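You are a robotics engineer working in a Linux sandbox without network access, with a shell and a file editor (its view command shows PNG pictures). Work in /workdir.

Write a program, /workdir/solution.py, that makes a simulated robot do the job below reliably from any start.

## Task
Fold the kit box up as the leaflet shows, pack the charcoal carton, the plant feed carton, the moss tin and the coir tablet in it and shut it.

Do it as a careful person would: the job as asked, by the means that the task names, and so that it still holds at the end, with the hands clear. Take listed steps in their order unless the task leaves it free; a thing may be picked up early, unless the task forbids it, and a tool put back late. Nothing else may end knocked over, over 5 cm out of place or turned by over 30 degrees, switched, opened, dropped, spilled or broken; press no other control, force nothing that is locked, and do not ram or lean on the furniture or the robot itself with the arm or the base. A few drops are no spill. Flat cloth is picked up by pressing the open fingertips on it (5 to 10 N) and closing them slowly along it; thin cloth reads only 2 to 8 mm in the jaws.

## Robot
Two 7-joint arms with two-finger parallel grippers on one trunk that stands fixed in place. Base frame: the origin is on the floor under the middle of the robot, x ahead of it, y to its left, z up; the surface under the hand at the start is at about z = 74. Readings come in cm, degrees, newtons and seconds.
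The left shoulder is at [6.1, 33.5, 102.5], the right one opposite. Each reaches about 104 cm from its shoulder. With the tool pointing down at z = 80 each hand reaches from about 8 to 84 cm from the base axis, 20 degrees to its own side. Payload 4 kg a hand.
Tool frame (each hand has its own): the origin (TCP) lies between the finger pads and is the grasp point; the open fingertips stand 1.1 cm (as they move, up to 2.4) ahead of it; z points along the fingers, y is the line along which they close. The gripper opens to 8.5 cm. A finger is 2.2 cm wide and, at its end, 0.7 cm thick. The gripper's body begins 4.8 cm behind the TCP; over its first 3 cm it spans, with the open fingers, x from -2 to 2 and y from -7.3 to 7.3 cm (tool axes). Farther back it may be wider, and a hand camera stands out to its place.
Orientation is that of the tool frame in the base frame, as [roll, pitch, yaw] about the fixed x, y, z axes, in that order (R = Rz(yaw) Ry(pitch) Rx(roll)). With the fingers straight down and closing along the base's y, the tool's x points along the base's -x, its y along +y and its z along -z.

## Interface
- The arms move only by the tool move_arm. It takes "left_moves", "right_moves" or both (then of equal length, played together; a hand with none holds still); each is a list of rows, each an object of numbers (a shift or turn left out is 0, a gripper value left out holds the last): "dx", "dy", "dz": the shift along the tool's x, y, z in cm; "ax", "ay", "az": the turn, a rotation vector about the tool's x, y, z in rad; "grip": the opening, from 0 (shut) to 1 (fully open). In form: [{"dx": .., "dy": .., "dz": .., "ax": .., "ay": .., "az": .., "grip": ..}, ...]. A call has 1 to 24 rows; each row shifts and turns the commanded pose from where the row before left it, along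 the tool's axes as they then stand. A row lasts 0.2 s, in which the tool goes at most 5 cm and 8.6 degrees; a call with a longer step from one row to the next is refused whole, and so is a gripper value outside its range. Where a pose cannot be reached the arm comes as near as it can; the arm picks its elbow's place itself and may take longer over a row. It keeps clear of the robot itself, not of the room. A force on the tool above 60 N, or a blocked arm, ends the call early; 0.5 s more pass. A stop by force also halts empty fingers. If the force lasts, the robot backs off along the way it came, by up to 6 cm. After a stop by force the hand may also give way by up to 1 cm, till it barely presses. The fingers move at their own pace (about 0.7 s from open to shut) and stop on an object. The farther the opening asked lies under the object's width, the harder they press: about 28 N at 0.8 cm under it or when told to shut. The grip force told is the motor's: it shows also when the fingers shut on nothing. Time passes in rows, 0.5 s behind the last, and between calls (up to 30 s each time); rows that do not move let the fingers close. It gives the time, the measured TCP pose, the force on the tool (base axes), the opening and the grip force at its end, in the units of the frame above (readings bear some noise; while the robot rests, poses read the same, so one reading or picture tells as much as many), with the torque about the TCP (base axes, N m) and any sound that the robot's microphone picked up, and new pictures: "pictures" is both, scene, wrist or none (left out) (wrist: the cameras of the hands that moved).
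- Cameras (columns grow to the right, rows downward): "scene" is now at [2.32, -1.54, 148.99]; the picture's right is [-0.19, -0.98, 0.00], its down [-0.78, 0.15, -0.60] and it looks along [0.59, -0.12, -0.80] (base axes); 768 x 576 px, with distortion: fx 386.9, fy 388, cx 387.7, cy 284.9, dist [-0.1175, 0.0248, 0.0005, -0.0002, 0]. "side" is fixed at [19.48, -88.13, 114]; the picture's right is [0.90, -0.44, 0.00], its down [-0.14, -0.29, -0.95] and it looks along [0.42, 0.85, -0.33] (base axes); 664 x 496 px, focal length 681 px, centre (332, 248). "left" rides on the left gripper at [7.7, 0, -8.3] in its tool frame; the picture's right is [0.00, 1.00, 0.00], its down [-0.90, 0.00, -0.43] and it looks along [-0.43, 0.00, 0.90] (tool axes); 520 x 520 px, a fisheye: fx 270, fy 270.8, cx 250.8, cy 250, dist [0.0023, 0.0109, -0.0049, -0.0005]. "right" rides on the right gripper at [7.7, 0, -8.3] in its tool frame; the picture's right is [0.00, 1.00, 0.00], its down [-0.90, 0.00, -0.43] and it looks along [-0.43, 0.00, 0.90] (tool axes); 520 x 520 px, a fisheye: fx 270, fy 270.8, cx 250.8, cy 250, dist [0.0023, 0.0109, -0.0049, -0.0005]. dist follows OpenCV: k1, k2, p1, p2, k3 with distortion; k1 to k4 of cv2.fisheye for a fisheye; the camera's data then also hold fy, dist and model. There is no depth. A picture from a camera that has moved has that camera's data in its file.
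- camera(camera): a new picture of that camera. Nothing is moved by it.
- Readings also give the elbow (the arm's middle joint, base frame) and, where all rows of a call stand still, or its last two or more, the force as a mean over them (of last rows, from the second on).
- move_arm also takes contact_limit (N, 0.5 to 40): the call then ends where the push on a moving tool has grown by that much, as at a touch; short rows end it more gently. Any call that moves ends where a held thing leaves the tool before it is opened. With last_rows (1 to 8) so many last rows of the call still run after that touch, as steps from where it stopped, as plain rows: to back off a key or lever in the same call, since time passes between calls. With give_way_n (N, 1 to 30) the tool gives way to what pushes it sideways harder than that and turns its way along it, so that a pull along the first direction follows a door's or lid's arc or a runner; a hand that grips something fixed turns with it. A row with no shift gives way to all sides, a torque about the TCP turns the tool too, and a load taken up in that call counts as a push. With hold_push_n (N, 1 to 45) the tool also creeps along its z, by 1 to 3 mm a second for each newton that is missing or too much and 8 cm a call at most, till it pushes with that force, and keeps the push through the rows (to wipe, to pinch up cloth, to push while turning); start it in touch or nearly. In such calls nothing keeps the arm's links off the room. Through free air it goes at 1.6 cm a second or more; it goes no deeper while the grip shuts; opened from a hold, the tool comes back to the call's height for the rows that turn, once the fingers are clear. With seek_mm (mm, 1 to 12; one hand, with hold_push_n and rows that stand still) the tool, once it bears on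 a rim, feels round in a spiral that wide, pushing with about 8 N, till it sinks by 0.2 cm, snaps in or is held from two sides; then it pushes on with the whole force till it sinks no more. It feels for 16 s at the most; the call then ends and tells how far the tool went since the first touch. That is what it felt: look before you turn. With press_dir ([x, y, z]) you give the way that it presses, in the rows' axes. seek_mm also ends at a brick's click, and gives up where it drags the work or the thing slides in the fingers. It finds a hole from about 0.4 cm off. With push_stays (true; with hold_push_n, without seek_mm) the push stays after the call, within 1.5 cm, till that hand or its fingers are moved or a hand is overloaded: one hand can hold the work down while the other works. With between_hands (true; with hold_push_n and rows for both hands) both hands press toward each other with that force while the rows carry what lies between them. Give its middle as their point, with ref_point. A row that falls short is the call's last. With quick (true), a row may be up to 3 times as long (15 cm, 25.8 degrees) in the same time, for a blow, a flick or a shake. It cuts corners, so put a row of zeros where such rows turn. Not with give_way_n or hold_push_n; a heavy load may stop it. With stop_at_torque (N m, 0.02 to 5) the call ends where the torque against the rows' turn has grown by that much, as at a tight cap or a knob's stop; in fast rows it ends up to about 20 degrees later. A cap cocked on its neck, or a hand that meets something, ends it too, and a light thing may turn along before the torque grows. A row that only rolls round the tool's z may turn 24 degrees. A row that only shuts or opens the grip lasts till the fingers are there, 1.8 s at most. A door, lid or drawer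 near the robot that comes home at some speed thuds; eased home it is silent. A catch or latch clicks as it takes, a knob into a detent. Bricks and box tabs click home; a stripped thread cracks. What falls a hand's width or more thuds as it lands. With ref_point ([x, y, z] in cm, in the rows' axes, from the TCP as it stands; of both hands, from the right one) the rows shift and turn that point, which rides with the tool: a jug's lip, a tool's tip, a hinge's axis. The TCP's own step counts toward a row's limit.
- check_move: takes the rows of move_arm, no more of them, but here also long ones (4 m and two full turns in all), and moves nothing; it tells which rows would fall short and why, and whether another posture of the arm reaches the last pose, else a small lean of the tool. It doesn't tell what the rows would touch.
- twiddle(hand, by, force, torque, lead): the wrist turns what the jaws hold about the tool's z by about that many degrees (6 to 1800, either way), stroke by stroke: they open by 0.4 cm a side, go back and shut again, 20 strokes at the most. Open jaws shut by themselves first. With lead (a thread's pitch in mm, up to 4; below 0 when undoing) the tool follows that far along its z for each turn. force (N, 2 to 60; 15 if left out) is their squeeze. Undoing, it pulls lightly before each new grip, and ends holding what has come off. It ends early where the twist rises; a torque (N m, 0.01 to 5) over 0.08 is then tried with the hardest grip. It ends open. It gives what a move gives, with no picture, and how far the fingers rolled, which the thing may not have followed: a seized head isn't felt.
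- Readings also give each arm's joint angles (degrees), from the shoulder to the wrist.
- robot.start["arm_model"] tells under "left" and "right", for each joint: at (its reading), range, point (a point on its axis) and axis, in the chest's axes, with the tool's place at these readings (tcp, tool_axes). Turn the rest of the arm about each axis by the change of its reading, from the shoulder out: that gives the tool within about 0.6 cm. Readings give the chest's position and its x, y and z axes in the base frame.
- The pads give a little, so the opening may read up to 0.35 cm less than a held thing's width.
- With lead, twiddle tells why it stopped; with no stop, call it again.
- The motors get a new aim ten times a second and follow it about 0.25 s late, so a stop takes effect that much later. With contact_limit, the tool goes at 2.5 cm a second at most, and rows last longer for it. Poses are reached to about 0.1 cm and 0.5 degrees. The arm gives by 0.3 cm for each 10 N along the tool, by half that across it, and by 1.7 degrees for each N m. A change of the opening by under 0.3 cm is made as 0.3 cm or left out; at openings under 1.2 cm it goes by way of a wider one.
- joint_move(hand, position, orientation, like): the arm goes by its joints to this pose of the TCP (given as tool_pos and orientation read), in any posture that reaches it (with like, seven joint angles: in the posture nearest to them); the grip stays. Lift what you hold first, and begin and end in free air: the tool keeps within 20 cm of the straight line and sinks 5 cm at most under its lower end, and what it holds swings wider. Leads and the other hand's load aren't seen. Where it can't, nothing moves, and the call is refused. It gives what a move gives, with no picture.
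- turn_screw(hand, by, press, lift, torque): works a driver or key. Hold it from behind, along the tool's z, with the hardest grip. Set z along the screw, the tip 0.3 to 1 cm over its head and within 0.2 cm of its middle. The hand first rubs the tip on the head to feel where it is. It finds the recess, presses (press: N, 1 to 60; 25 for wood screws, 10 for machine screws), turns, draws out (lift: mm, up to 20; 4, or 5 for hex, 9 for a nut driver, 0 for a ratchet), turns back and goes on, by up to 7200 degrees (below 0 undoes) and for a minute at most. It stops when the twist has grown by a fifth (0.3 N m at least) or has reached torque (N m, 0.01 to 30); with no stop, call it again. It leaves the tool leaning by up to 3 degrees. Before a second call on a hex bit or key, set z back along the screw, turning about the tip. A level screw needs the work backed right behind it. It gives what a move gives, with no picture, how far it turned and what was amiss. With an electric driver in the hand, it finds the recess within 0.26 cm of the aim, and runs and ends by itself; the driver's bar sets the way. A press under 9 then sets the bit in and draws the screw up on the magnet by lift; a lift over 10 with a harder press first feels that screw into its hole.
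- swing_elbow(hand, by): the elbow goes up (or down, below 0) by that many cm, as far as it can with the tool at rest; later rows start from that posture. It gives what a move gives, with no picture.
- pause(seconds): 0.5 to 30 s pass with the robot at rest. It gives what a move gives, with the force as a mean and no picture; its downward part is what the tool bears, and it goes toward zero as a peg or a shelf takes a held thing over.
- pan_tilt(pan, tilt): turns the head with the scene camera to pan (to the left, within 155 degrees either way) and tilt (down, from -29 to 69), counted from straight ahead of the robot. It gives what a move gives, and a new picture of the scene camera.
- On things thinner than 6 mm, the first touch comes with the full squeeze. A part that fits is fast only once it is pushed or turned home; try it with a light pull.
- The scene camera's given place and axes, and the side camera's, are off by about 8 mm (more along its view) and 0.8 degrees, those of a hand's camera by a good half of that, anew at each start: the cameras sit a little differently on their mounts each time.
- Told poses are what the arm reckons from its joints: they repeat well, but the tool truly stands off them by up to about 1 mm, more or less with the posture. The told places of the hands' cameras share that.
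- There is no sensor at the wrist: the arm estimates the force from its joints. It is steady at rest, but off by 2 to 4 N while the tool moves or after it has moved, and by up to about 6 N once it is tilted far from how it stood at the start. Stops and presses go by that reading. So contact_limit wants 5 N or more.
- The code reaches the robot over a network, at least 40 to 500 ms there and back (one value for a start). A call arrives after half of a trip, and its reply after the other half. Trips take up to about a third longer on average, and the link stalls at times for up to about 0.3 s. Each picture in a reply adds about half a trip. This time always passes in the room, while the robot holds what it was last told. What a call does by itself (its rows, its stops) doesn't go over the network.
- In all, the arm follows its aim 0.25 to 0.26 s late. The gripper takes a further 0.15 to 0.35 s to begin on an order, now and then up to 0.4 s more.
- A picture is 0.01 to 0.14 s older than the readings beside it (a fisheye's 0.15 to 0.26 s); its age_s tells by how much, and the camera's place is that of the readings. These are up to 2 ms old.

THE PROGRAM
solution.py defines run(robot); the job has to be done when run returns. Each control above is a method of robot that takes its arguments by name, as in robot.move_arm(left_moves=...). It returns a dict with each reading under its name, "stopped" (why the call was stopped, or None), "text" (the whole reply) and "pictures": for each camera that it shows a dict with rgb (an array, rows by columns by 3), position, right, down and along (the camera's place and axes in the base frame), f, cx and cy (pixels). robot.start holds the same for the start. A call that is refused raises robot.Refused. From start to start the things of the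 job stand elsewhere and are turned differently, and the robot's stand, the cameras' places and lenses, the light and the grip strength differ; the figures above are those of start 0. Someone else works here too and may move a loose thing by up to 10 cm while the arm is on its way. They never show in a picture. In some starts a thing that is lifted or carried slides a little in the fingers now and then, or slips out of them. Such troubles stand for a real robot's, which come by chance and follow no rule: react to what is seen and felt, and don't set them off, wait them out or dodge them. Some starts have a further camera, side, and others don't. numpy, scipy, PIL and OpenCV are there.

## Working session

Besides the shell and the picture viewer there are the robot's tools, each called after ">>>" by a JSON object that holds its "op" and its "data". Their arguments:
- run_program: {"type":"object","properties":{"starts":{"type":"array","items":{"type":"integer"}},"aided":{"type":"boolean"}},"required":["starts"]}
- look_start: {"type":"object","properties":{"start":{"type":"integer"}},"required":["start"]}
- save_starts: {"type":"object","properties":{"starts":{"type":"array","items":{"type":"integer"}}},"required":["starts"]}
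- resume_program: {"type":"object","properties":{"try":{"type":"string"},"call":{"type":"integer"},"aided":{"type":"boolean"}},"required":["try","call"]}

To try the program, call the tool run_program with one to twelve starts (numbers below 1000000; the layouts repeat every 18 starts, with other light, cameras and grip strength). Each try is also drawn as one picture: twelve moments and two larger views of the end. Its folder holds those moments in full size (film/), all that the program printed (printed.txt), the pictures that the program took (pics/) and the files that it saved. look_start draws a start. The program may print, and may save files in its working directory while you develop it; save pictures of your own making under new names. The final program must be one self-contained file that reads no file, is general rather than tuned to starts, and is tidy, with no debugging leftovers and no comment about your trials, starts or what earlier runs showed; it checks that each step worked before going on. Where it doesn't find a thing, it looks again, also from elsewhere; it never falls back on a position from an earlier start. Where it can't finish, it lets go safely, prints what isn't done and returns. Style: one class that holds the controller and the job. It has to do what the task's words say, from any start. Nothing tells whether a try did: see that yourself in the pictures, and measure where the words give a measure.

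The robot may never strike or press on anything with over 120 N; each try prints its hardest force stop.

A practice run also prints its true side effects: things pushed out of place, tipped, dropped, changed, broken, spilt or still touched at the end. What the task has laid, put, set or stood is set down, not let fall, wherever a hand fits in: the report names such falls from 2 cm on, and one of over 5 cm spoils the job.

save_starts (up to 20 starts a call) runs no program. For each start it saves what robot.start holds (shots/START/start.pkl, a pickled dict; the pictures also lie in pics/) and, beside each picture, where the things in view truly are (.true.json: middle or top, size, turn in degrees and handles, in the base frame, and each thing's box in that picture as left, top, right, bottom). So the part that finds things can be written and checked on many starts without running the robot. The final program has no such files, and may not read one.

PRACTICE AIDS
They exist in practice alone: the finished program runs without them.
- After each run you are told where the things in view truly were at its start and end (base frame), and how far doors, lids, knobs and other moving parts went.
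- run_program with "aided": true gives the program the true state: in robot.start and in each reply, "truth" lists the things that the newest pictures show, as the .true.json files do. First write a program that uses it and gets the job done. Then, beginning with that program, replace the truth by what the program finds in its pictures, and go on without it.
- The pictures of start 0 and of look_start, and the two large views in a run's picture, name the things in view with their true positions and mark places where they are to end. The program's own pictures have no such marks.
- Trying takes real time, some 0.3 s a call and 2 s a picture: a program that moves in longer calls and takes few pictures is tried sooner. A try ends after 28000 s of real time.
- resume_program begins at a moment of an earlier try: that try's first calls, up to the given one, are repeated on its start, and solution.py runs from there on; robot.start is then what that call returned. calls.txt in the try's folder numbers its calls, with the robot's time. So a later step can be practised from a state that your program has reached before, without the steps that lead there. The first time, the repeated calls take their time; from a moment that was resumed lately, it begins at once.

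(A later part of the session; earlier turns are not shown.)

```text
truly, parts that move: kit box left side turns from 90 (shut) to 0 (open) degrees: -0 at the start, -0 to 159 on the way, 89.8 at the end; kit box left back ear turns from 90 (shut) to 0 (open) degrees: 0 at the start, -72.2 to 145.9 on the way, 89.4 at the end; kit box left front ear turns from 90 (shut) to 0 (open) degrees: -0 at the start, -72.3 to 145.3 on the way, 89.6 at the end; kit box back wall turns from 90 (shut) to 0 (open) degrees: -0 at the start, -0 to 90.6 on the way, 87.5 at the end; kit box front wall turns from 90 (shut) to 0 (open) degrees: -0 at the start, -0 to 90.5 on the way, 89.4 at the end; kit box wall top turns from 90 (shut) to 0 (open) degrees: -0 at the start, -0 to 97.5 on the way, 91.9 at the end; kit box right side turns from 90 (shut) to 0 (open) degrees: -0 at the start, -0 to 159.8 on the way, 89.5 at the end; kit box inner wall turns from 90 (shut) to 0 (open) degrees: -0 at the start, -0 to 109.3 on the way, 87.3 at the end
The box is folded, packed and shut.

start 49: the program ran to its end; ended at 918 s after 402 calls; force stops 1, the hardest at 60 N; side effects: none; picture: runs/031_start49/film.png
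truly, at the start (base frame, cm): kit box middle [54.5, 15.7, 74.1], turned -3.0 degrees; charcoal carton middle [72.1, -4.1, 75.0], turned 16.0 degrees; kit box inside top [54.5, 15.9, 74.3], turned -3.0 degrees; plant feed carton middle [67.1, -15.9, 75.0], turned -9.0 degrees; moss tin middle [56.2, -18.7, 75.0], turned 169.0 degrees; coir tablet middle [52.1, -10.2, 74.9], turned -31.0 degrees; kit box inner wall middle [53.6, -1.2, 74.1], turned to -0.0 degrees (shut 90.0, open 0.0); kit box left side middle [43.8, 16.3, 74.1], turned to -0.0 degrees (shut 90.0, open 0.0); kit box wall top middle [53.8, 1.6, 74.1], turned to -0.0 degrees (shut 90.0, open 0.0); kit box left back ear middle [44.4, 27.5, 74.1], turned to 0.0 degrees (shut 90.0, open 0.0); kit box left front ear middle [43.2, 5.1, 74.1], turned to -0.0 degrees (shut 90.0, open 0.0); kit box front wall middle [53.9, 4.5, 74.1], turned to -0.0 degrees (shut 90.0, open 0.0); kit box back wall middle [55.0, 27.0, 74.1], turned to -0.0 degrees (shut 90.0, open 0.0); kit box right front ear middle [64.6, 4.0, 74.1], turned to -0.0 degrees (shut 90.0, open 0.0); kit box left lid wing middle [45.9, 38.5, 74.1], turned to 0.0 degrees (shut 90.0, open 0.0); kit box right side middle [65.2, 15.2, 74.1], turned to -0.0 degrees (shut 90.0, open 0.0)
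truly, at the end (base frame, cm): kit box middle [52.6, 9.3, 74.1], turned 0.0 degrees; charcoal carton middle [49.2, 6.1, 75.3], turned 90.0 degrees; kit box inside top [52.6, 9.4, 74.3], turned 0.0 degrees; plant feed carton middle [56.6, 12.6, 75.3], turned 90.0 degrees; moss tin middle [49.7, 13.4, 75.3], turned -161.0 degrees; coir tablet middle [55.9, 5.6, 75.2], turned -1.0 degrees; kit box wall top middle [52.6, 0.9, 79.2], turned to 93.5 degrees (shut 90.0, open 0.0); kit box left front ear middle [47.4, 0.9, 76.7], turned to 89.6 degrees (shut 90.0, open 0.0); kit box lid flap middle [52.6, 1.7, 77.3], turned to 87.7 degrees (shut 90.0, open 0.0); kit box front wall middle [52.6, 0.6, 76.7], turned to 89.5 degrees (shut 90.0, open 0.0); kit box inner wall middle [52.6, 1.3, 76.7], turned to 85.7 degrees (shut 90.0, open 0.0); kit box left back ear middle [47.4, 17.6, 76.7], turned to 89.5 degrees (shut 90.0, open 0.0); kit box lid middle [52.6, 10.0, 79.3], turned to 91.8 degrees (shut 90.0, open 0.0); kit box back wall middle [52.7, 18.0, 76.7], turned to 87.5 degrees (shut 90.0, open 0.0); kit box left lid wing middle [45.0, 9.6, 77.4], turned to 90.5 degrees (shut 90.0, open 0.0); kit box right front ear middle [57.8, 0.9, 76.7], turned to 89.6 degrees (shut 90.0, open 0.0)
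truly, parts that move: kit box inner wall turns from 90 (shut) to 0 (open) degrees: -0 at the start, -0 to 99.1 on the way, 85.7 at the end; kit box left side turns from 90 (shut) to 0 (open) degrees: -0 at the start, -0 to 158.2 on the way, 89.9 at the end; kit box wall top turns from 90 (shut) to 0 (open) degrees: -0 at the start, -0 to 97.1 on the way, 93.5 at the end; kit box left back ear turns from 90 (shut) to 0 (open) degrees: 0 at the start, -69.8 to 146.8 on the way, 89.5 at the end; kit box left front ear turns from 90 (shut) to 0 (open) degrees: -0 at the start, -69.9 to 144.4 on the way, 89.6 at the end; kit box front wall turns from 90 (shut) to 0 (open) degrees: -0 at the start, -0 to 90.6 on the way, 89.5 at the end; kit box back wall turns from 90 (shut) to 0 (open) degrees: -0 at the start, -0 to 90.5 on the way, 87.5 at the end; kit box right front ear turns from 90 (shut) to 0 (open) degrees: -0 at the start, -73.3 to 142.7 on the way, 89.6 at the end
fold the far side: stopped in row 3 (right hand): the force on the tool passed its limit at 60 N (the readings are from after the stop); the commanded pose is now the measured one
The box is folded, packed and shut.

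start 52: the program ran to its end; ended at 1096 s after 489 calls; force stops 0; side effects: none; picture: runs/031_start52/film.png
truly, at the start (base frame, cm): kit box middle [55.4, 25.1, 74.1], turned 39.0 degrees; charcoal carton middle [64.8, -8.3, 75.0], turned 76.0 degrees; kit box inside top [55.3, 25.2, 74.3], turned 39.0 degrees; plant feed carton middle [62.1, -1.1, 75.0], turned 170.0 degrees; moss tin middle [49.9, -12.1, 75.0], turned -48.0 degrees; coir tablet middle [44.2, 7.4, 74.9], turned -162.0 degrees; kit box right back ear middle [56.7, 40.5, 74.1], turned to 0.0 degrees (shut 90.0, open 0.0); kit box right side middle [63.7, 31.8, 74.1], turned to -0.0 degrees (shut 90.0, open 0.0); kit box back wall middle [48.4, 33.9, 74.1], turned to -0.0 degrees (shut 90.0, open 0.0); kit box right lid wing middle [49.0, 48.5, 74.1], turned to 0.0 degrees (shut 90.0, open 0.0); kit box lid middle [41.7, 42.2, 74.1], turned to -0.0 degrees (shut 90.0, open 0.0); kit box left back ear middle [40.0, 27.2, 74.1], turned to 0.0 degrees (shut 90.0, open 0.0); kit box right front ear middle [70.7, 23.0, 74.1], turned to -0.0 degrees (shut 90.0, open 0.0); box leaflet middle [84.9, 30.1, 87.3], turned -81.0 degrees; kit box left side middle [47.0, 18.4, 74.1], turned to 0.0 degrees (shut 90.0, open 0.0); kit box left lid wing middle [33.9, 36.4, 74.1], turned to 0.0 degrees (shut 90.0, open 0.0)
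truly, at the end (base frame, cm): kit box middle [48.5, 15.0, 74.1], turned 1.0 degrees; charcoal carton middle [64.8, -8.3, 75.0], turned 76.0 degrees; kit box inside top [48.5, 15.1, 74.3], turned 1.0 degrees; plant feed carton middle [62.1, -1.1, 75.0], turned 170.0 degrees; moss tin middle [49.9, -12.1, 75.0], turned -48.0 degrees; coir tablet middle [42.1, -7.0, 74.9], turned -162.0 degrees; kit box left lid wing middle [40.7, 34.3, 82.7], turned to 92.5 degrees (shut 90.0, open 0.0); kit box lid flap middle [48.2, 41.8, 86.9], turned to 69.7 degrees (shut 90.0, open 0.0); kit box lid middle [48.3, 35.1, 80.8], turned to -1.1 degrees (shut 90.0, open 0.0); kit box wall top middle [48.6, 6.6, 79.2], turned to 92.9 degrees (shut 90.0, open 0.0); kit box right lid wing middle [55.9, 34.5, 82.7], turned to 92.8 degrees (shut 90.0, open 0.0); kit box left front ear middle [43.3, 6.6, 76.7], turned to 89.6 degrees (shut 90.0, open 0.0); kit box left back ear middle [43.1, 23.5, 76.7], turned to 85.6 degrees (shut 90.0, open 0.0); kit box front wall middle [48.6, 6.3, 76.7], turned to 89.5 degrees (shut 90.0, open 0.0); kit box inner wall middle [48.6, 7.0, 76.7], turned to 86.3 degrees (shut 90.0, open 0.0); kit box back wall middle [48.4, 25.8, 75.5], turned to 30.8 degrees (shut 90.0, open 0.0)
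truly, parts that move: kit box right back ear turns from 90 (shut) to 0 (open) degrees: 0 at the start, -73.6 to 145.7 on the way, 84.9 at the end; kit box right side turns from 90 (shut) to 0 (open) degrees: -0 at the start, -0 to 159.4 on the way, 89.8 at the end; kit box back wall turns from 90 (shut) to 0 (open) degrees: -0 at the start, -0.2 to 31.1 on the way, 30.8 at the end; kit box right lid wing turns from 90 (shut) to 0 (open) degrees: 0 at the start, -0.2 to 156.7 on the way, 92.8 at the end; kit box lid turns from 90 (shut) to 0 (open) degrees: -0 at the start, -1.6 to 6.5 on the way, -1.1 at the end; kit box left back ear turns from 90 (shut) to 0 (open) degrees: 0 at the start, -70.5 to 147.1 on the way, 85.6 at the end; kit box right front ear turns from 90 (shut) to 0 (open) degrees: -0 at the start, -73.7 to 143.1 on the way, 89.6 at the end; kit box left side turns from 90 (shut) to 0 (open) degrees: 0 at the start, 0 to 158.4 on the way, 90 at the end
fold the near side: the near side did not stay folded
raise the front wall: the front wall did not stay folded
pack the charcoal carton: the charcoal carton does not lie still
pack the charcoal carton: the charcoal carton does not lie still
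pack the charcoal carton: the charcoal carton does not lie still
pack the charcoal carton: the charcoal carton does not lie still
Not done: pack the charcoal carton; pack the plant feed carton; pack the moss tin; pack the coir tablet; shut the box

start 39: the program ran to its end; ended at 845 s after 400 calls; force stops 0; side effects: none; picture: runs/031_start39/film.png
truly, at the start (base frame, cm): kit box middle [55.6, 9.9, 74.1], turned 23.0 degrees; charcoal carton middle [62.9, -17.8, 75.0], turned 38.0 degrees; kit box inside top [55.5, 10.1, 74.3], turned 23.0 degrees; plant feed carton middle [87.6, -9.9, 75.0], turned 43.0 degrees; moss tin middle [44.7, -14.8, 75.0], turned 146.0 degrees; coir tablet middle [53.7, -11.7, 74.9], turned -13.0 degrees; kit box left side middle [45.8, 5.6, 74.1], turned to -0.0 degrees (shut 90.0, open 0.0); kit box left back ear middle [41.3, 15.9, 74.1], turned to 0.0 degrees (shut 90.0, open 0.0); kit box back wall middle [51.1, 20.2, 74.1], turned to -0.0 degrees (shut 90.0, open 0.0); kit box left front ear middle [50.2, -4.7, 74.1], turned to -0.0 degrees (shut 90.0, open 0.0); kit box left lid wing middle [37.9, 26.5, 74.1], turned to 0.0 degrees (shut 90.0, open 0.0); kit box lid middle [46.9, 30.0, 74.1], turned to -0.0 degrees (shut 90.0, open 0.0); kit box front wall middle [60.1, -0.4, 74.1], turned to -0.0 degrees (shut 90.0, open 0.0); kit box right side middle [65.4, 14.2, 74.1], turned to -0.0 degrees (shut 90.0, open 0.0); kit box right back ear middle [61.0, 24.4, 74.1], turned to 0.0 degrees (shut 90.0, open 0.0); kit box wall top middle [61.2, -3.1, 74.1], turned to -0.0 degrees (shut 90.0, open 0.0)
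truly, at the end (base frame, cm): kit box middle [52.8, 10.6, 74.1], turned 0.0 degrees; charcoal carton middle [49.3, 7.7, 75.3], turned 89.0 degrees; kit box inside top [52.8, 10.8, 74.3], turned 0.0 degrees; plant feed carton middle [56.8, 13.8, 75.3], turned 90.0 degrees; moss tin middle [49.9, 14.7, 75.3], turned 175.0 degrees; coir tablet middle [55.9, 6.7, 75.2], turned 17.0 degrees; kit box wall top middle [52.8, 2.3, 79.2], turned to 92.4 degrees (shut 90.0, open 0.0); kit box left front ear middle [47.5, 2.3, 76.7], turned to 89.6 degrees (shut 90.0, open 0.0); kit box lid flap middle [52.8, 3.1, 77.1], turned to 87.2 degrees (shut 90.0, open 0.0); kit box left back ear middle [47.6, 19.0, 76.7], turned to 89.5 degrees (shut 90.0, open 0.0); kit box front wall middle [52.8, 2.0, 76.7], turned to 89.5 degrees (shut 90.0, open 0.0); kit box inner wall middle [52.8, 2.7, 76.7], turned to 86.8 degrees (shut 90.0, open 0.0); kit box back wall middle [52.9, 19.4, 76.7], turned to 87.5 degrees (shut 90.0, open 0.0); kit box lid middle [52.8, 11.4, 79.2], turned to 92.5 degrees (shut 90.0, open 0.0); kit box right front ear middle [58.0, 2.3, 76.7], turned to 89.6 degrees (shut 90.0, open 0.0); kit box left lid wing middle [45.2, 11.1, 77.3], turned to 92.1 degrees (shut 90.0, open 0.0)
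truly, parts that move: kit box left side turns from 90 (shut) to 0 (open) degrees: -0 at the start, -0 to 158.2 on the way, 90 at the end; kit box left back ear turns from 90 (shut) to 0 (open) degrees: 0 at the start, -69.6 to 147.7 on the way, 89.5 at the end; kit box back wall turns from 90 (shut) to 0 (open) degrees: -0 at the start, -0 to 90.6 on the way, 87.5 at the end; kit box left front ear turns from 90 (shut) to 0 (open) degrees: -0 at the start, -69.7 to 145.2 on the way, 89.6 at the end; kit box left lid wing turns from 90 (shut) to 0 (open) degrees: 0 at the start, -0.2 to 156.8 on the way, 92.1 at the end; kit box lid turns from 90 (shut) to 0 (open) degrees: -0 at the start, -1.9 to 92.5 on the way, 92.5 at the end; kit box front wall turns from 90 (shut) to 0 (open) degrees: -0 at the start, -0 to 90.5 on the way, 89.5 at the end; kit box right side turns from 90 (shut) to 0 (open) degrees: -0 at the start, -0 to 158.3 on the way, 89.6 at the end
The box is folded, packed and shut.

start 40: the program ran to its end; ended at 881 s after 432 calls; force stops 0; side effects: none; picture: runs/031_start40/film.png
truly, at the start (base frame, cm): kit box middle [57.5, 10.0, 74.1], turned 17.0 degrees; charcoal carton middle [66.3, -16.1, 75.0], turned 176.0 degrees; kit box inside top [57.4, 10.2, 74.3], turned 17.0 degrees; plant feed carton middle [81.5, -8.0, 75.0], turned 154.0 degrees; moss tin middle [51.6, -18.7, 75.0], turned 3.0 degrees; coir tablet middle [89.8, -9.5, 74.9], turned 18.0 degrees; kit box back wall middle [54.2, 20.7, 74.1], turned to -0.0 degrees (shut 90.0, open 0.0); kit box left back ear middle [44.0, 17.5, 74.1], turned to 0.0 degrees (shut 90.0, open 0.0); kit box left side middle [47.2, 6.9, 74.1], turned to -0.0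 degrees (shut 90.0, open 0.0); kit box right back ear middle [64.4, 23.8, 74.1], turned to 0.0 degrees (shut 90.0, open 0.0); kit box right side middle [67.7, 13.1, 74.1], turned to -0.0 degrees (shut 90.0, open 0.0); kit box lid middle [51.0, 31.0, 74.1], turned to 0.0 degrees (shut 90.0, open 0.0); kit box left lid wing middle [41.7, 28.4, 74.1], turned to 0.0 degrees (shut 90.0, open 0.0); kit box front wall middle [60.8, -0.7, 74.1], turned to -0.0 degrees (shut 90.0, open 0.0); kit box left front ear middle [50.5, -3.9, 74.1], turned to -0.0 degrees (shut 90.0, open 0.0); kit box right lid wing middle [60.2, 34.1, 74.1], turned to 0.0 degrees (shut 90.0, open 0.0)
truly, at the end (base frame, cm): kit box middle [57.4, 7.8, 74.1], turned 3.0 degrees; charcoal carton middle [54.1, 4.3, 75.3], turned -88.0 degrees; kit box inside top [57.4, 8.0, 74.3], turned 3.0 degrees; plant feed carton middle [61.3, 11.3, 75.3], turned -88.0 degrees; moss tin middle [54.3, 11.8, 75.3], turned 36.0 degrees; coir tablet middle [60.7, 4.1, 75.2], turned 65.0 degrees; kit box wall top middle [57.8, -0.5, 79.3], turned to 89.0 degrees (shut 90.0, open 0.0); kit box left front ear middle [52.6, -0.8, 76.7], turned to 89.6 degrees (shut 90.0, open 0.0); kit box lid flap middle [57.8, 0.3, 77.2], turned to 87.3 degrees (shut 90.0, open 0.0); kit box left back ear middle [51.7, 15.9, 76.7], turned to 89.5 degrees (shut 90.0, open 0.0); kit box front wall middle [57.8, -0.9, 76.7], turned to 89.4 degrees (shut 90.0, open 0.0); kit box inner wall middle [57.8, -0.1, 76.7], turned to 90.2 degrees (shut 90.0, open 0.0); kit box back wall middle [56.9, 16.6, 76.7], turned to 87.5 degrees (shut 90.0, open 0.0); kit box lid middle [57.4, 8.5, 79.3], turned to 92.3 degrees (shut 90.0, open 0.0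); kit box right front ear middle [63.0, -0.2, 76.7], turned to 89.6 degrees (shut 90.0, open 0.0); kit box left lid wing middle [49.7, 7.8, 77.3], turned to 91.8 degrees (shut 90.0, open 0.0)
truly, parts that move: kit box back wall turns from 90 (shut) to 0 (open) degrees: -0 at the start, -0 to 90.6 on the way, 87.5 at the end; kit box left back ear turns from 90 (shut) to 0 (open) degrees: 0 at the start, -72.4 to 145.3 on the way, 89.5 at the end; kit box left side turns from 90 (shut) to 0 (open) degrees: -0 at the start, -0 to 159 on the way, 89.8 at the end; kit box right back ear turns from 90 (shut) to 0 (open) degrees: 0 at the start, -73.2 to 146.2 on the way, 89.5 at the end; kit box right side turns from 90 (shut) to 0 (open) degrees: -0 at the start, -0 to 159.3 on the way, 89.9 at the end; kit box lid turns from 90 (shut) to 0 (open) degrees: 0 at the start, -1.4 to 92.3 on the way, 92.3 at the end; kit box left lid wing turns from 90 (shut) to 0 (open) degrees: 0 at the start, -0.8 to 156.2 on the way, 91.8 at the end; kit box front wall turns from 90 (shut) to 0 (open) degrees: -0 at the start, -0 to 90.6 on the way, 89.4 at the end
fold the near side: the left hand met something
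roll the inner wall: the inner wall jams on the ears
pack the charcoal carton: the charcoal carton is not in the hand
The box is folded, packed and shut.

start 41: the program ran to its end; ended at 842 s after 392 calls; force stops 0; side effects: none; picture: runs/031_start41/film.png
truly, at the start (base frame, cm): kit box middle [58.6, 12.8, 74.1], turned 30.0 degrees; charcoal carton middle [75.4, -6.6, 75.0], turned -40.0 degrees; kit box inside top [58.6, 12.9, 74.3], turned 30.0 degrees; plant feed carton middle [61.0, -21.3, 75.0], turned -71.0 degrees; moss tin middle [49.6, -18.2, 75.0], turned 15.0 degrees; coir tablet middle [83.0, -26.6, 74.9], turned 110.0 degrees; kit box back wall middle [53.0, 22.5, 74.1], turned to -0.0 degrees (shut 90.0, open 0.0); kit box left back ear middle [43.8, 17.1, 74.1], turned to 0.0 degrees (shut 90.0, open 0.0); kit box left side middle [49.4, 7.4, 74.1], turned to 0.0 degrees (shut 90.0, open 0.0); kit box lid middle [47.6, 31.8, 74.1], turned to -0.0 degrees (shut 90.0, open 0.0); kit box right back ear middle [62.3, 27.8, 74.1], turned to 0.0 degrees (shut 90.0, open 0.0); kit box left lid wing middle [39.1, 27.2, 74.1], turned to 0.0 degrees (shut 90.0, open 0.0); kit box right side middle [67.9, 18.2, 74.1], turned to -0.0 degrees (shut 90.0, open 0.0); kit box front wall middle [64.3, 3.1, 74.1], turned to -0.0 degrees (shut 90.0, open 0.0); kit box right lid wing middle [55.9, 36.9, 74.1], turned to 0.0 degrees (shut 90.0, open 0.0); kit box left front ear middle [55.0, -2.3, 74.1], turned to -0.0 degrees (shut 90.0, open 0.0)
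truly, at the end (base frame, cm): kit box middle [55.6, 7.6, 74.1], turned -1.0 degrees; charcoal carton middle [52.3, 4.3, 75.3], turned 90.0 degrees; kit box inside top [55.6, 7.7, 74.3], turned -1.0 degrees; plant feed carton middle [59.7, 10.9, 75.3], turned -91.0 degrees; moss tin middle [52.8, 11.5, 75.3], turned 45.0 degrees; coir tablet middle [58.8, 3.8, 75.2], turned 139.0 degrees; kit box wall top middle [55.5, -0.8, 79.3], turned to 88.7 degrees (shut 90.0, open 0.0); kit box left front ear middle [50.2, -0.7, 76.7], turned to 89.6 degrees (shut 90.0, open 0.0); kit box lid flap middle [55.5, 0.1, 77.1], turned to 87.1 degrees (shut 90.0, open 0.0); kit box front wall middle [55.5, -1.1, 76.7], turned to 89.4 degrees (shut 90.0, open 0.0); kit box left back ear middle [50.3, 16.0, 76.7], turned to 89.5 degrees (shut 90.0, open 0.0); kit box inner wall middle [55.5, -0.4, 76.7], turned to 90.5 degrees (shut 90.0, open 0.0); kit box back wall middle [55.6, 16.3, 76.7], turned to 87.5 degrees (shut 90.0, open 0.0); kit box right front ear middle [60.7, -0.8, 76.7], turned to 89.6 degrees (shut 90.0, open 0.0); kit box lid middle [55.6, 8.3, 79.2], turned to 92.5 degrees (shut 90.0, open 0.0); kit box right back ear middle [61.0, 15.9, 76.7], turned to 89.4 degrees (shut 90.0, open 0.0)
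truly, parts that move: kit box back wall turns from 90 (shut) to 0 (open) degrees: -0 at the start, -0 to 90.6 on the way, 87.5 at the end; kit box left back ear turns from 90 (shut) to 0 (open) degrees: 0 at the start, -70.5 to 146.2 on the way, 89.5 at the end; kit box left side turns from 90 (shut) to 0 (open) degrees: 0 at the start, 0 to 158.4 on the way, 89.8 at the end; kit box lid turns from 90 (shut) to 0 (open) degrees: -0 at the start, -4 to 92.5 on the way, 92.5 at the end; kit box right back ear turns from 90 (shut) to 0 (open) degrees: 0 at the start, -70.8 to 145.3 on the way, 89.4 at the end; kit box left lid wing turns from 90 (shut) to 0 (open) degrees: 0 at the start, -1.1 to 157.4 on the way, 92.7 at the end; kit box right side turns from 90 (shut) to 0 (open) degrees: -0 at the start, -0 to 158.6 on the way, 89.3 at the end; kit box front wall turns from 90 (shut) to 0 (open) degrees: -0 at the start, -0 to 90.6 on the way, 89.4 at the end
roll the inner wall: the inner wall jams on the ears
The box is folded, packed and shut.

start 36: the program ran to its end; ended at 929 s after 435 calls; force stops 0; side effects: none; picture: runs/031_start36/film.png
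truly, at the start (base frame, cm): kit box middle [55.3, 7.0, 74.1], turned 22.0 degrees; charcoal carton middle [59.9, -23.4, 75.0], turned 27.0 degrees; kit box inside top [55.2, 7.1, 74.3], turned 22.0 degrees; plant feed carton middle [75.6, -32.4, 75.0], turned -162.0 degrees; moss tin middle [47.5, -23.6, 75.0], turned -102.0 degrees; coir tablet middle [54.0, -34.2, 74.9], turned -148.0 degrees; kit box left side middle [45.4, 2.9, 74.1], turned to -0.0 degrees (shut 90.0, open 0.0); kit box left front ear middle [49.6, -7.5, 74.1], turned to -0.0 degrees (shut 90.0, open 0.0); kit box left back ear middle [41.2, 13.3, 74.1], turned to 0.0 degrees (shut 90.0, open 0.0); kit box front wall middle [59.5, -3.4, 74.1], turned to -0.0 degrees (shut 90.0, open 0.0); kit box back wall middle [51.0, 17.4, 74.1], turned to -0.0 degrees (shut 90.0, open 0.0); kit box wall top middle [60.6, -6.1, 74.1], turned to -0.0 degrees (shut 90.0, open 0.0); kit box inner wall middle [61.7, -8.7, 74.1], turned to -0.0 degrees (shut 90.0, open 0.0); kit box right side middle [65.2, 11.0, 74.1], turned to -0.0 degrees (shut 90.0, open 0.0); kit box left lid wing middle [37.9, 23.9, 74.1], turned to 0.0 degrees (shut 90.0, open 0.0); kit box right front ear middle [69.4, 0.6, 74.1], turned to -0.0 degrees (shut 90.0, open 0.0)
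truly, at the end (base frame, cm): kit box middle [53.4, 6.5, 74.1], turned 2.0 degrees; charcoal carton middle [50.3, 3.2, 75.3], turned 92.0 degrees; kit box inside top [53.4, 6.6, 74.3], turned 2.0 degrees; plant feed carton middle [57.3, 9.8, 75.3], turned -89.0 degrees; moss tin middle [50.5, 10.4, 75.3], turned -71.0 degrees; coir tablet middle [57.1, 2.9, 75.2], turned -116.0 degrees; kit box wall top middle [53.7, -1.9, 79.3], turned to 87.2 degrees (shut 90.0, open 0.0); kit box left front ear middle [48.4, -2.1, 76.7], turned to 89.6 degrees (shut 90.0, open 0.0); kit box lid flap middle [53.7, -1.1, 77.2], turned to 87.5 degrees (shut 90.0, open 0.0); kit box left back ear middle [47.7, 14.6, 76.7], turned to 89.4 degrees (shut 90.0, open 0.0); kit box front wall middle [53.7, -2.2, 76.7], turned to 89.4 degrees (shut 90.0, open 0.0); kit box inner wall middle [53.7, -1.5, 76.8], turned to 92.0 degrees (shut 90.0, open 0.0); kit box back wall middle [53.0, 15.2, 76.7], turned to 87.5 degrees (shut 90.0, open 0.0); kit box right front ear middle [58.9, -1.7, 76.7], turned to 89.6 degrees (shut 90.0, open 0.0); kit box lid middle [53.3, 7.2, 79.3], turned to 92.2 degrees (shut 90.0, open 0.0); kit box left lid wing middle [45.7, 6.5, 77.3], turned to 92.4 degrees (shut 90.0, open 0.0)
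truly, parts that move: kit box left side turns from 90 (shut) to 0 (open) degrees: -0 at the start, -0 to 157.7 on the way, 89.4 at the end; kit box left front ear turns from 90 (shut) to 0 (open) degrees: -0 at the start, -68.2 to 143.6 on the way, 89.6 at the end; kit box left back ear turns from 90 (shut) to 0 (open) degrees: 0 at the start, -68.2 to 143.4 on the way, 89.4 at the end; kit box front wall turns from 90 (shut) to 0 (open) degrees: -0 at the start, -0 to 90.5 on the way, 89.4 at the end; kit box back wall turns from 90 (shut) to 0 (open) degrees: -0 at the start, -0 to 90.6 on the way, 87.5 at the end; kit box wall top turns from 90 (shut) to 0 (open) degrees: -0 at the start, -0 to 97.4 on the way, 87.2 at the end; kit box inner wall turns from 90 (shut) to 0 (open) degrees: -0 at the start, -0 to 109.4 on the way, 92 at the end; kit box right side turns from 90 (shut) to 0 (open) degrees: -0 at the start, -0 to 158.3 on the way, 89.7 at the end
fold the near side: the near side did not stay folded
roll the inner wall: the right hand missed the card
pack the charcoal carton: the charcoal carton is not in the hand
The box is folded, packed and shut.

start 81: the program ran to its end; ended at 795 s after 386 calls; force stops 0; side effects: none; picture: runs/031_start81/film.png
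truly, at the start (base frame, cm): kit box middle [48.0, 14.9, 74.1], turned 0.0 degrees; charcoal carton middle [57.2, -17.0, 75.0], turned 52.0 degrees; kit box inside top [48.0, 15.1, 74.3], turned 0.0 degrees; plant feed carton middle [67.8, -2.1, 75.0], turned 29.0 degrees; moss tin middle [39.6, -15.4, 75.0], turned -25.0 degrees; coir tablet middle [53.9, -8.9, 74.9], turned -6.0 degrees; kit box back wall middle [48.0, 26.1, 74.1], turned to -0.0 degrees (shut 90.0, open 0.0); kit box right side middle [58.7, 14.9, 74.1], turned to -0.0 degrees (shut 90.0, open 0.0); kit box right back ear middle [58.7, 26.1, 74.1], turned to 0.0 degrees (shut 90.0, open 0.0); kit box left side middle [37.3, 14.8, 74.1], turned to -0.0 degrees (shut 90.0, open 0.0); kit box left back ear middle [37.3, 26.0, 74.1], turned to 0.0 degrees (shut 90.0, open 0.0); kit box front wall middle [48.1, 3.7, 74.1], turned to -0.0 degrees (shut 90.0, open 0.0); kit box lid middle [47.9, 36.8, 74.1], turned to 0.0 degrees (shut 90.0, open 0.0); kit box right front ear middle [58.8, 3.7, 74.1], turned to -0.0 degrees (shut 90.0, open 0.0); kit box right lid wing middle [57.6, 37.2, 74.1], turned to 0.0 degrees (shut 90.0, open 0.0); kit box wall top middle [48.1, 0.8, 74.1], turned to -0.0 degrees (shut 90.0, open 0.0)
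truly, at the end (base frame, cm): kit box middle [48.1, 16.8, 74.1], turned 0.0 degrees; charcoal carton middle [44.7, 13.9, 75.3], turned 91.0 degrees; kit box inside top [48.1, 17.0, 74.3], turned 0.0 degrees; plant feed carton middle [52.0, 20.1, 75.3], turned 90.0 degrees; moss tin middle [45.1, 20.9, 75.3], turned 5.0 degrees; coir tablet middle [51.3, 13.1, 75.2], turned 25.0 degrees; kit box wall top middle [48.2, 8.5, 79.2], turned to 91.6 degrees (shut 90.0, open 0.0); kit box left front ear middle [43.0, 8.4, 76.7], turned to 89.6 degrees (shut 90.0, open 0.0); kit box lid flap middle [48.2, 9.3, 77.2], turned to 87.4 degrees (shut 90.0, open 0.0); kit box front wall middle [48.2, 8.1, 76.7], turned to 89.4 degrees (shut 90.0, open 0.0); kit box left back ear middle [42.8, 25.1, 76.7], turned to 89.5 degrees (shut 90.0, open 0.0); kit box inner wall middle [48.2, 8.9, 76.7], turned to 87.6 degrees (shut 90.0, open 0.0); kit box back wall middle [48.0, 25.6, 76.7], turned to 87.5 degrees (shut 90.0, open 0.0); kit box lid middle [48.1, 17.5, 79.3], turned to 92.3 degrees (shut 90.0, open 0.0); kit box right front ear middle [53.4, 8.5, 76.7], turned to 89.6 degrees (shut 90.0, open 0.0); kit box left lid wing middle [40.5, 17.1, 77.3], turned to 92.5 degrees (shut 90.0, open 0.0)
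truly, parts that move: kit box back wall turns from 90 (shut) to 0 (open) degrees: -0 at the start, -0.1 to 90.5 on the way, 87.5 at the end; kit box right side turns from 90 (shut) to 0 (open) degrees: -0 at the start, -0 to 158.7 on the way, 90.1 at the end; kit box right back ear turns from 90 (shut) to 0 (open) degrees: 0 at the start, -71.3 to 145.1 on the way, 89.5 at the end; kit box left side turns from 90 (shut) to 0 (open) degrees: -0 at the start, -0 to 158.3 on the way, 90.4 at the end; kit box left back ear turns from 90 (shut) to 0 (open) degrees: 0 at the start, -70.1 to 145.3 on the way, 89.5 at the end; kit box front wall turns from 90 (shut) to 0 (open) degrees: -0 at the start, -0 to 90.6 on the way, 89.4 at the end; kit box lid turns from 90 (shut) to 0 (open) degrees: 0 at the start, -1.8 to 92.3 on the way, 92.3 at the end; kit box right front ear turns from 90 (shut) to 0 (open) degrees: -0 at the start, -71.4 to 146.2 on the way, 89.6 at the end
roll the inner wall: the inner wall jams on the ears
The box is folded, packed and shut.

start 37: the program ran to its end; ended at 855 s after 413 calls; force stops 0; side effects: none; picture: runs/031_start37/film.png
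truly, at the start (base frame, cm): kit box middle [46.3, 15.3, 74.1], turned 35.0 degrees; charcoal carton middle [67.4, -10.9, 75.0], turned -102.0 degrees; kit box inside top [46.2, 15.4, 74.3], turned 35.0 degrees; plant feed carton middle [41.7, -9.6, 75.0], turned -171.0 degrees; moss tin middle [55.4, -9.4, 75.0], turned -172.0 degrees; coir tablet middle [57.0, -18.6, 74.9], turned -7.0 degrees; kit box right side middle [55.1, 21.4, 74.1], turned to -0.0 degrees (shut 90.0, open 0.0); kit box right back ear middle [48.7, 30.6, 74.1], turned to 0.0 degrees (shut 90.0, open 0.0); kit box back wall middle [39.9, 24.5, 74.1], turned to -0.0 degrees (shut 90.0, open 0.0); kit box right front ear middle [61.5, 12.1, 74.1], turned to -0.0 degrees (shut 90.0, open 0.0); kit box front wall middle [52.7, 6.1, 74.1], turned to -0.0 degrees (shut 90.0, open 0.0); kit box left side middle [37.5, 9.2, 74.1], turned to -0.0 degrees (shut 90.0, open 0.0); kit box wall top middle [54.4, 3.7, 74.1], turned to -0.0 degrees (shut 90.0, open 0.0); box leaflet middle [78.7, 19.9, 87.3], turned -94.0 degrees; kit box left back ear middle [31.2, 18.4, 74.1], turned to 0.0 degrees (shut 90.0, open 0.0); kit box left front ear middle [44.0, -0.1, 74.1], turned to -0.0 degrees (shut 90.0, open 0.0)
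truly, at the end (base frame, cm): kit box middle [47.7, 16.7, 74.1], turned 4.0 degrees; charcoal carton middle [67.4, -10.9, 75.0], turned -102.0 degrees; kit box inside top [47.7, 16.9, 74.3], turned 4.0 degrees; plant feed carton middle [41.7, -9.6, 75.0], turned -171.0 degrees; moss tin middle [55.4, -9.4, 75.0], turned -172.0 degrees; coir tablet middle [57.0, -18.6, 74.9], turned -7.0 degrees; kit box left lid wing middle [38.7, 35.5, 82.8], turned to 93.4 degrees (shut 90.0, open 0.0); kit box lid flap middle [45.7, 43.4, 87.1], turned to 68.9 degrees (shut 90.0, open 0.0); kit box lid middle [46.2, 36.7, 80.9], turned to -0.9 degrees (shut 90.0, open 0.0); kit box wall top middle [48.3, 8.4, 79.2], turned to 91.7 degrees (shut 90.0, open 0.0); kit box right lid wing middle [53.8, 36.6, 82.8], turned to 94.3 degrees (shut 90.0, open 0.0); kit box left front ear middle [43.1, 8.0, 76.7], turned to 89.6 degrees (shut 90.0, open 0.0); kit box left back ear middle [41.8, 24.9, 76.7], turned to 85.2 degrees (shut 90.0, open 0.0); kit box front wall middle [48.3, 8.0, 76.7], turned to 89.5 degrees (shut 90.0, open 0.0); kit box inner wall middle [48.3, 8.8, 76.7], turned to 87.5 degrees (shut 90.0, open 0.0); kit box back wall middle [46.9, 27.5, 75.5], turned to 31.1 degrees (shut 90.0, open 0.0)
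truly, parts that move: kit box right side turns from 90 (shut) to 0 (open) degrees: -0 at the start, -0 to 159.6 on the way, 89.7 at the end; kit box right back ear turns from 90 (shut) to 0 (open) degrees: 0 at the start, -74.1 to 145.1 on the way, 84.8 at the end; kit box back wall turns from 90 (shut) to 0 (open) degrees: -0 at the start, -0 to 31.2 on the way, 31.1 at the end; kit box right front ear turns from 90 (shut) to 0 (open) degrees: -0 at the start, -74.1 to 144.1 on the way, 89.6 at the end; kit box front wall turns from 90 (shut) to 0 (open) degrees: -0 at the start, -0 to 90.8 on the way, 89.5 at the end; kit box left side turns from 90 (shut) to 0 (open) degrees: -0 at the start, -0 to 157.7 on the way, 90 at the end; kit box wall top turns from 90 (shut) to 0 (open) degrees: -0 at the start, -4 to 97.6 on the way, 91.7 at the end; kit box left back ear turns from 90 (shut) to 0 (open) degrees: 0 at the start, -68.2 to 145.9 on the way, 85.2 at the end
roll the inner wall: the inner wall jams on the ears
pack the charcoal carton: the charcoal carton does not lie still
pack the charcoal carton: the charcoal carton does not lie still
pack the charcoal carton: the charcoal carton does not lie still
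pack the charcoal carton: the charcoal carton does not lie still
Not done: pack the charcoal carton; pack the plant feed carton; pack the moss tin; pack the coir tablet; shut the box

start 48: the program ran to its end; ended at 1064 s after 431 calls; force stops 0; side effects: none; picture: runs/031_start48/film.png
truly, at the start (base frame, cm): kit box middle [65.1, 9.0, 74.1], turned 26.0 degrees; charcoal carton middle [55.9, -33.6, 75.0], turned -17.0 degrees; kit box inside top [65.0, 9.2, 74.3], turned 26.0 degrees; plant feed carton middle [70.1, -23.5, 75.0], turned -102.0 degrees; moss tin middle [52.8, -25.3, 75.0], turned -100.0 degrees; coir tablet middle [76.2, -14.3, 74.9], turned 162.0 degrees; kit box left back ear middle [50.5, 14.3, 74.1], turned to 0.0 degrees (shut 90.0, open 0.0); kit box back wall middle [60.1, 19.1, 74.1], turned to -0.0 degrees (shut 90.0, open 0.0); kit box left lid wing middle [46.5, 24.6, 74.1], turned to 0.0 degrees (shut 90.0, open 0.0); kit box left side middle [55.5, 4.2, 74.1], turned to -0.0 degrees (shut 90.0, open 0.0); kit box lid middle [55.3, 28.7, 74.1], turned to 0.0 degrees (shut 90.0, open 0.0); kit box right back ear middle [69.7, 23.8, 74.1], turned to 0.0 degrees (shut 90.0, open 0.0); kit box right lid wing middle [63.8, 33.3, 74.1], turned to 0.0 degrees (shut 90.0, open 0.0); kit box lid flap middle [50.8, 37.8, 74.1], turned to 0.0 degrees (shut 90.0, open 0.0); kit box right side middle [74.7, 13.8, 74.1], turned to -0.0 degrees (shut 90.0, open 0.0); kit box left front ear middle [60.5, -5.8, 74.1], turned to -0.0 degrees (shut 90.0, open 0.0)
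truly, at the end (base frame, cm): kit box middle [56.5, 6.8, 74.1], turned 2.0 degrees; charcoal carton middle [53.0, 3.6, 75.3], turned 92.0 degrees; kit box inside top [56.5, 7.0, 74.3], turned 2.0 degrees; plant feed carton middle [60.2, 10.2, 75.3], turned -89.0 degrees; moss tin middle [53.4, 10.9, 75.3], turned -68.0 degrees; coir tablet middle [59.7, 3.4, 75.2], turned -168.0 degrees; kit box wall top middle [56.7, -1.5, 79.3], turned to 89.8 degrees (shut 90.0, open 0.0); kit box left front ear middle [51.5, -1.6, 76.7], turned to 89.6 degrees (shut 90.0, open 0.0); kit box lid flap middle [56.7, -0.7, 77.2], turned to 87.3 degrees (shut 90.0, open 0.0); kit box left back ear middle [50.9, 15.0, 76.7], turned to 89.5 degrees (shut 90.0, open 0.0); kit box front wall middle [56.7, -1.8, 76.7], turned to 89.4 degrees (shut 90.0, open 0.0); kit box inner wall middle [56.7, -1.1, 76.7], turned to 89.4 degrees (shut 90.0, open 0.0); kit box back wall middle [56.2, 15.6, 76.7], turned to 87.5 degrees (shut 90.0, open 0.0); kit box lid middle [56.5, 7.6, 79.3], turned to 92.3 degrees (shut 90.0, open 0.0); kit box right front ear middle [62.0, -1.3, 76.7], turned to 89.6 degrees (shut 90.0, open 0.0); kit box left lid wing middle [48.9, 7.0, 77.3], turned to 92.7 degrees (shut 90.0, open 0.0)
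truly, parts that move: kit box left back ear turns from 90 (shut) to 0 (open) degrees: 0 at the start, -68.7 to 146.5 on the way, 89.5 at the end; kit box back wall turns from 90 (shut) to 0 (open) degrees: -0 at the start, -0 to 90.5 on the way, 87.5 at the end; kit box left lid wing turns from 90 (shut) to 0 (open) degrees: 0 at the start, -1.1 to 157 on the way, 92.7 at the end; kit box left side turns from 90 (shut) to 0 (open) degrees: -0 at the start, -0.1 to 157.9 on the way, 89.9 at the end; kit box lid turns from 90 (shut) to 0 (open) degrees: 0 at the start, -1.8 to 92.3 on the way, 92.3 at the end; kit box right back ear turns from 90 (shut) to 0 (open) degrees: 0 at the start, -73.7 to 144.4 on the way, 89.4 at the end; kit box right lid wing turns from 90 (shut) to 0 (open) degrees: 0 at the start, -0.1 to 160.5 on the way, 93.9 at the end; kit box lid flap turns from 90 (shut) to 0 (open) degrees: 0 at the start, -0.1 to 120.4 on the way, 87.3 at the end
raise the front wall: the front wall did not stay folded
raise the front wall: the front wall did not stay folded
The box is folded, packed and shut.
```

```bash
cd /workdir
for s in 38 43 40 41 81 37; do echo == $s; ./lg 031_start$s 'roll the' 60 150 | sed -n '1,/!!!!!/p' | tail -7; done
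```

```text
== 38
#179 460s roll_inner_wall Fl[5,-1,35] R[-1.13,-21.58,3.88] w5.5 e0.23 j6=13 Fr[-3,0,3]
      true (48.30,21.80,1.0) FBE=85 FFE=85 FS=89 FW=40 NBE=86 NFE=87 NS=91
#180 465s roll_inner_wall Fl[5,0,34] R[-0.81,-7.01,6.52] w7.3 e2.28 j6=11 Fr[-8,-9,38]
      true (48.30,21.90,1.0) FBE=85 FFE=90 FS=88 FW=90 IW=-4 NBE=86 NFE=90 NS=90 WT=-6
#181 466s roll_inner_wall Fl[5,-1,34] R[-0.74,-6.75,6.32] w7.3 e2.46 j6=18 Fr[-7,-4,35]
      true (48.30,21.90,1.0) FBE=85 FFE=90 FS=88 FW=90 NBE=86 NFE=90 NS=90 WT=-2
!!!!! roll the inner wall RuntimeError('the inner wall jams on the ears') 
== 43
#186 392s roll_inner_wall Fl[3,1,34] R[-1.09,-21.62,3.98] w5.5 e0.12 j6=18 Fr[1,0,0]
      true (50.10,20.30,1.0) FBE=85 FFE=83 FS=88 FW=37 NBE=86 NFE=86 NS=90
#187 397s roll_inner_wall Fl[3,1,33] R[-0.77,-6.99,6.52] w7.3 e2.28 j6=14 Fr[-7,-8,36]
      true (50.10,20.30,1.0) FBE=85 FFE=94 FS=86 FW=91 IW=-7 NBE=86 NFE=95 NS=88 WT=-4
#188 398s roll_inner_wall Fl[3,1,33] R[-0.8,-6.75,6.3] w7.3 e2.45 j6=20 Fr[-6,-5,36]
      true (50.10,20.30,1.0) FBE=85 FFE=90 FS=86 FW=90 NBE=86 NFE=90 NS=88
!!!!! roll the inner wall RuntimeError('the inner wall jams on the ears') 
== 40
#147 336s roll_inner_wall Fl[3,0,35] R[-1.03,-21.65,4.05] w5.5 e0.07 j6=42 Fr[2,-1,-1]
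      true (57.70,9.00,3.0) FBE=85 FFE=85 FS=89 FW=40 NBE=85 NFE=86 NS=90
#148 341s roll_inner_wall Fl[4,0,34] R[-0.76,-7.03,6.41] w7.2 e2.17 j6=31 Fr[-4,-4,36]
      true (57.70,9.00,3.0) FBE=85 FFE=92 FS=88 FW=91 IW=-7 NBE=85 NFE=92 NS=88 WT=-5
#149 342s roll_inner_wall Fl[4,0,34] R[-0.76,-6.85,6.21] w7.2 e2.35 j6=34 Fr[-4,-3,35]
      true (57.70,9.00,3.0) FBE=85 FFE=89 FS=88 FW=88 IW=2 NBE=85 NFE=89 NS=88
!!!!! roll the inner wall RuntimeError('the inner wall jams on the ears') 
== 41
#130 313s roll_inner_wall Fl[4,1,34] R[-1.14,-21.63,4.04] w5.5 e0.15 j6=41 Fr[-1,-2,-2]
      true (57.90,11.30,4.0) FBE=85 FFE=85 FS=90 FW=36 NBE=86 NFE=85 NS=89
#131 317s roll_inner_wall Fl[5,1,33] R[-0.84,-7.13,6.53] w7.2 e2.29 j6=32 Fr[-10,-9,32]
      true (57.90,11.40,4.0) FBE=85 FFE=89 FS=88 FW=86 IW=-2 NBE=86 NFE=89 NS=87 WT=-3
#132 318s roll_inner_wall Fl[5,1,33] R[-0.83,-7.45,6.13] w7.3 e2.25 j6=34 Fr[-11,-11,35]
      true (57.90,11.40,4.0) FBE=85 FFE=88 FS=88 FW=77 IW=10 NBE=86 NFE=88 NS=87 WT=7
!!!!! roll the inner wall RuntimeError('the inner wall jams on the ears') 
== 81
#136 314s roll_inner_wall Fl[4,-2,35] R[-0.98,-21.61,4.0] w5.6 e0.07 j6=16 Fr[-1,2,1]
      true (48.50,17.70,1.0) FBE=85 FFE=88 FS=92 FW=38 NBE=85 NFE=88 NS=92
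#137 318s roll_inner_wall Fl[4,-1,33] R[-0.84,-6.99,6.48] w7.2 e2.25 j6=11 Fr[-8,-6,41]
      true (48.50,17.70,1.0) FBE=85 FFE=90 FS=91 FW=90 IW=-2 NBE=85 NFE=90 NS=92 WT=-7
#138 319s roll_inner_wall Fl[4,-1,34] R[-0.84,-6.72,6.21] w7.2 e2.38 j6=17 Fr[-6,-4,40]
      true (48.50,17.70,1.0) FBE=85 FFE=90 FS=91 FW=90 IW=4 NBE=85 NFE=90 NS=92 WT=-3
!!!!! roll the inner wall RuntimeError('the inner wall jams on the ears') 
== 37
#132 310s roll_inner_wall Fl[4,-2,34] R[-1.03,-21.65,3.96] w5.5 e0.11 j6=23 Fr[3,-2,1]
      true (48.10,17.30,4.0) FBE=85 FFE=86 FS=90 FW=38 NBE=85 NFE=87 NS=91
#133 314s roll_inner_wall Fl[5,-1,34] R[-0.89,-7.03,6.4] w7.2 e2.16 j6=15 Fr[-5,-9,39]
      true (48.10,17.40,4.0) FBE=85 FFE=100 FS=88 FW=91 IW=-7 NBE=85 NFE=100 NS=90 WT=-4
#134 315s roll_inner_wall Fl[5,-1,34] R[-0.88,-6.76,6.18] w7.2 e2.33 j6=20 Fr[-5,-6,39]
      true (48.10,17.40,5.0) FBE=85 FFE=92 FS=88 FW=90 NBE=85 NFE=92 NS=90
!!!!! roll the inner wall RuntimeError('the inner wall jams on the ears') 
```

```bash
cd /workdir && for s in 38 52 37; do echo == $s; ./lg 031_start$s 'pack the char' 60 150 | grep THING | head -4; done; for s in 43 40 36; do echo == $s; ./lg 031_start$s 'pack the char' 70 150 | grep -v '^      true' | sed -n '1,/!!!!!/p' | tail -8; done
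```

```text
== 38
      THING charcoal carton (43.0,-10.9,88) sure 0.86 true (43.1, -11.0, 75.0, -93.0, 0)
      THING charcoal carton (43.0,-10.9,88) sure 0.84 true (43.1, -11.0, 75.0, -93.0, 0)
      THING charcoal carton None true (43.1, -11.0, 75.0, -93.0, 0)
      THING charcoal carton (43.0,-10.9,88) sure 0.84 true (43.1, -11.0, 75.0, -93.0, 0)
== 52
      THING charcoal carton (64.7,-8.3,76) sure 0.85 true (64.8, -8.3, 75.0, 76.0, 0)
      THING charcoal carton (64.7,-8.2,77) sure 0.81 true (64.8, -8.3, 75.0, 76.0, 0)
      THING charcoal carton None true (64.8, -8.3, 75.0, 76.0, 0)
      THING charcoal carton (64.7,-8.3,76) sure 0.83 true (64.8, -8.3, 75.0, 76.0, 0)
== 37
      THING charcoal carton (67.4,-10.9,78) sure 0.82 true (67.4, -10.9, 75.0, -102.0, 0)
      THING charcoal carton (67.4,-10.9,78) sure 0.80 true (67.4, -10.9, 75.0, -102.0, 0)
      THING charcoal carton None true (67.4, -10.9, 75.0, -102.0, 0)
      THING charcoal carton (67.4,-10.8,78) sure 0.80 true (67.4, -10.9, 75.0, -102.0, 0)
== 43
      THING charcoal carton (44.7,-13.6,110) sure 0.68 true (44.6, -13.7, 75.0, -70.0, 0)
#341 708s pick Fl[0,1,-2] R[-4.19,-28.62,4.01] w5.6 e0.05 j6=40 Fr[1,0,0]
#342 710s pick Fl[0,1,-2] R[-4.2,-28.61,0.95] w5.6 e0.02 j6=36 Fr[-1,-1,1]
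#343 712s pick Fl[0,1,-2] R[-4.2,-28.6,0.69] w4.0 e0.01 j6=36 Fr[-1,-1,1]
#344 713s put Fl[0,1,-2] R[-4.13,-28.62,3.75] w4.0 e0.10 j6=40 Fr[1,0,0]
#345 714s put Fl[1,1,-2] R[-3.74,-17.33,5.64] w3.2 e14.44 j6=49 Fr[0,-1,0] STOP stopped in row 7 (right hand): the held thing left the tool[[-55.1,21.
#346 717s put Fl[-1,1,-2] R[-3.41,-3.04,7.17] w3.2 e0.06 j6=64 Fr[-1,-1,-1]
!!!!! pack the charcoal carton RuntimeError('the charcoal carton is not in the hand') 
== 40
      THING charcoal carton (66.3,-16.0,-3) sure 0.79 true (66.3, -16.1, 75.0, 176.0, 0)
#290 630s pick Fl[0,1,0] R[7.4,-24.74,7.02] w5.6 e0.08 j6=67 Fr[1,0,0]
#291 631s pick Fl[0,1,0] R[7.37,-24.76,7.01] w5.6 e0.04 j6=67 Fr[1,1,0]
      THING charcoal carton (66.3,-16.1,-3) sure 0.77 true (66.3, -16.1, 75.0, 176.0, 0)
#292 633s pick Fl[0,1,0] R[7.47,-24.81,3.95] w5.6 e0.02 j6=63 Fr[0,0,0]
#293 634s pick Fl[0,1,0] R[7.46,-24.77,0.89] w5.6 e0.09 j6=60 Fr[2,-1,0]
#294 636s pick Fl[0,1,0] R[7.46,-24.78,0.57] w3.3 e0.06 j6=60 Fr[2,-1,0]
!!!!! pack the charcoal carton RuntimeError('the charcoal carton is not in the hand') 
== 36
      THING charcoal carton (59.8,-23.3,26) sure 0.93 true (59.9, -23.4, 75.0, 27.0, 0)
#309 695s pick Fl[-2,-1,-1] R[5.13,-30.21,3.87] w5.6 e0.11 j6=50 Fr[0,0,2]
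#310 697s pick Fl[-2,-1,-1] R[5.15,-30.21,0.87] w5.6 e0.10 j6=46 Fr[0,0,1]
#311 699s pick Fl[-2,-1,-1] R[5.16,-30.21,0.62] w4.0 e0.08 j6=46 Fr[0,0,1]
#312 700s put Fl[-2,-1,-1] R[5.19,-30.18,3.68] w4.0 e0.04 j6=50 Fr[1,0,-2]
#313 702s put Fl[-2,-1,-1] R[0.47,-15.08,6.79] w3.0 e12.69 j6=54 Fr[1,0,0] STOP stopped in row 10 (right hand): the held thing left the tool[[-32.5,18
#314 704s put Fl[-2,-1,-1] R[-3.41,-3.04,7.2] w3.3 e0.05 j6=59 Fr[0,-1,0]
!!!!! pack the charcoal carton RuntimeError('the charcoal carton is not in the hand') 
```

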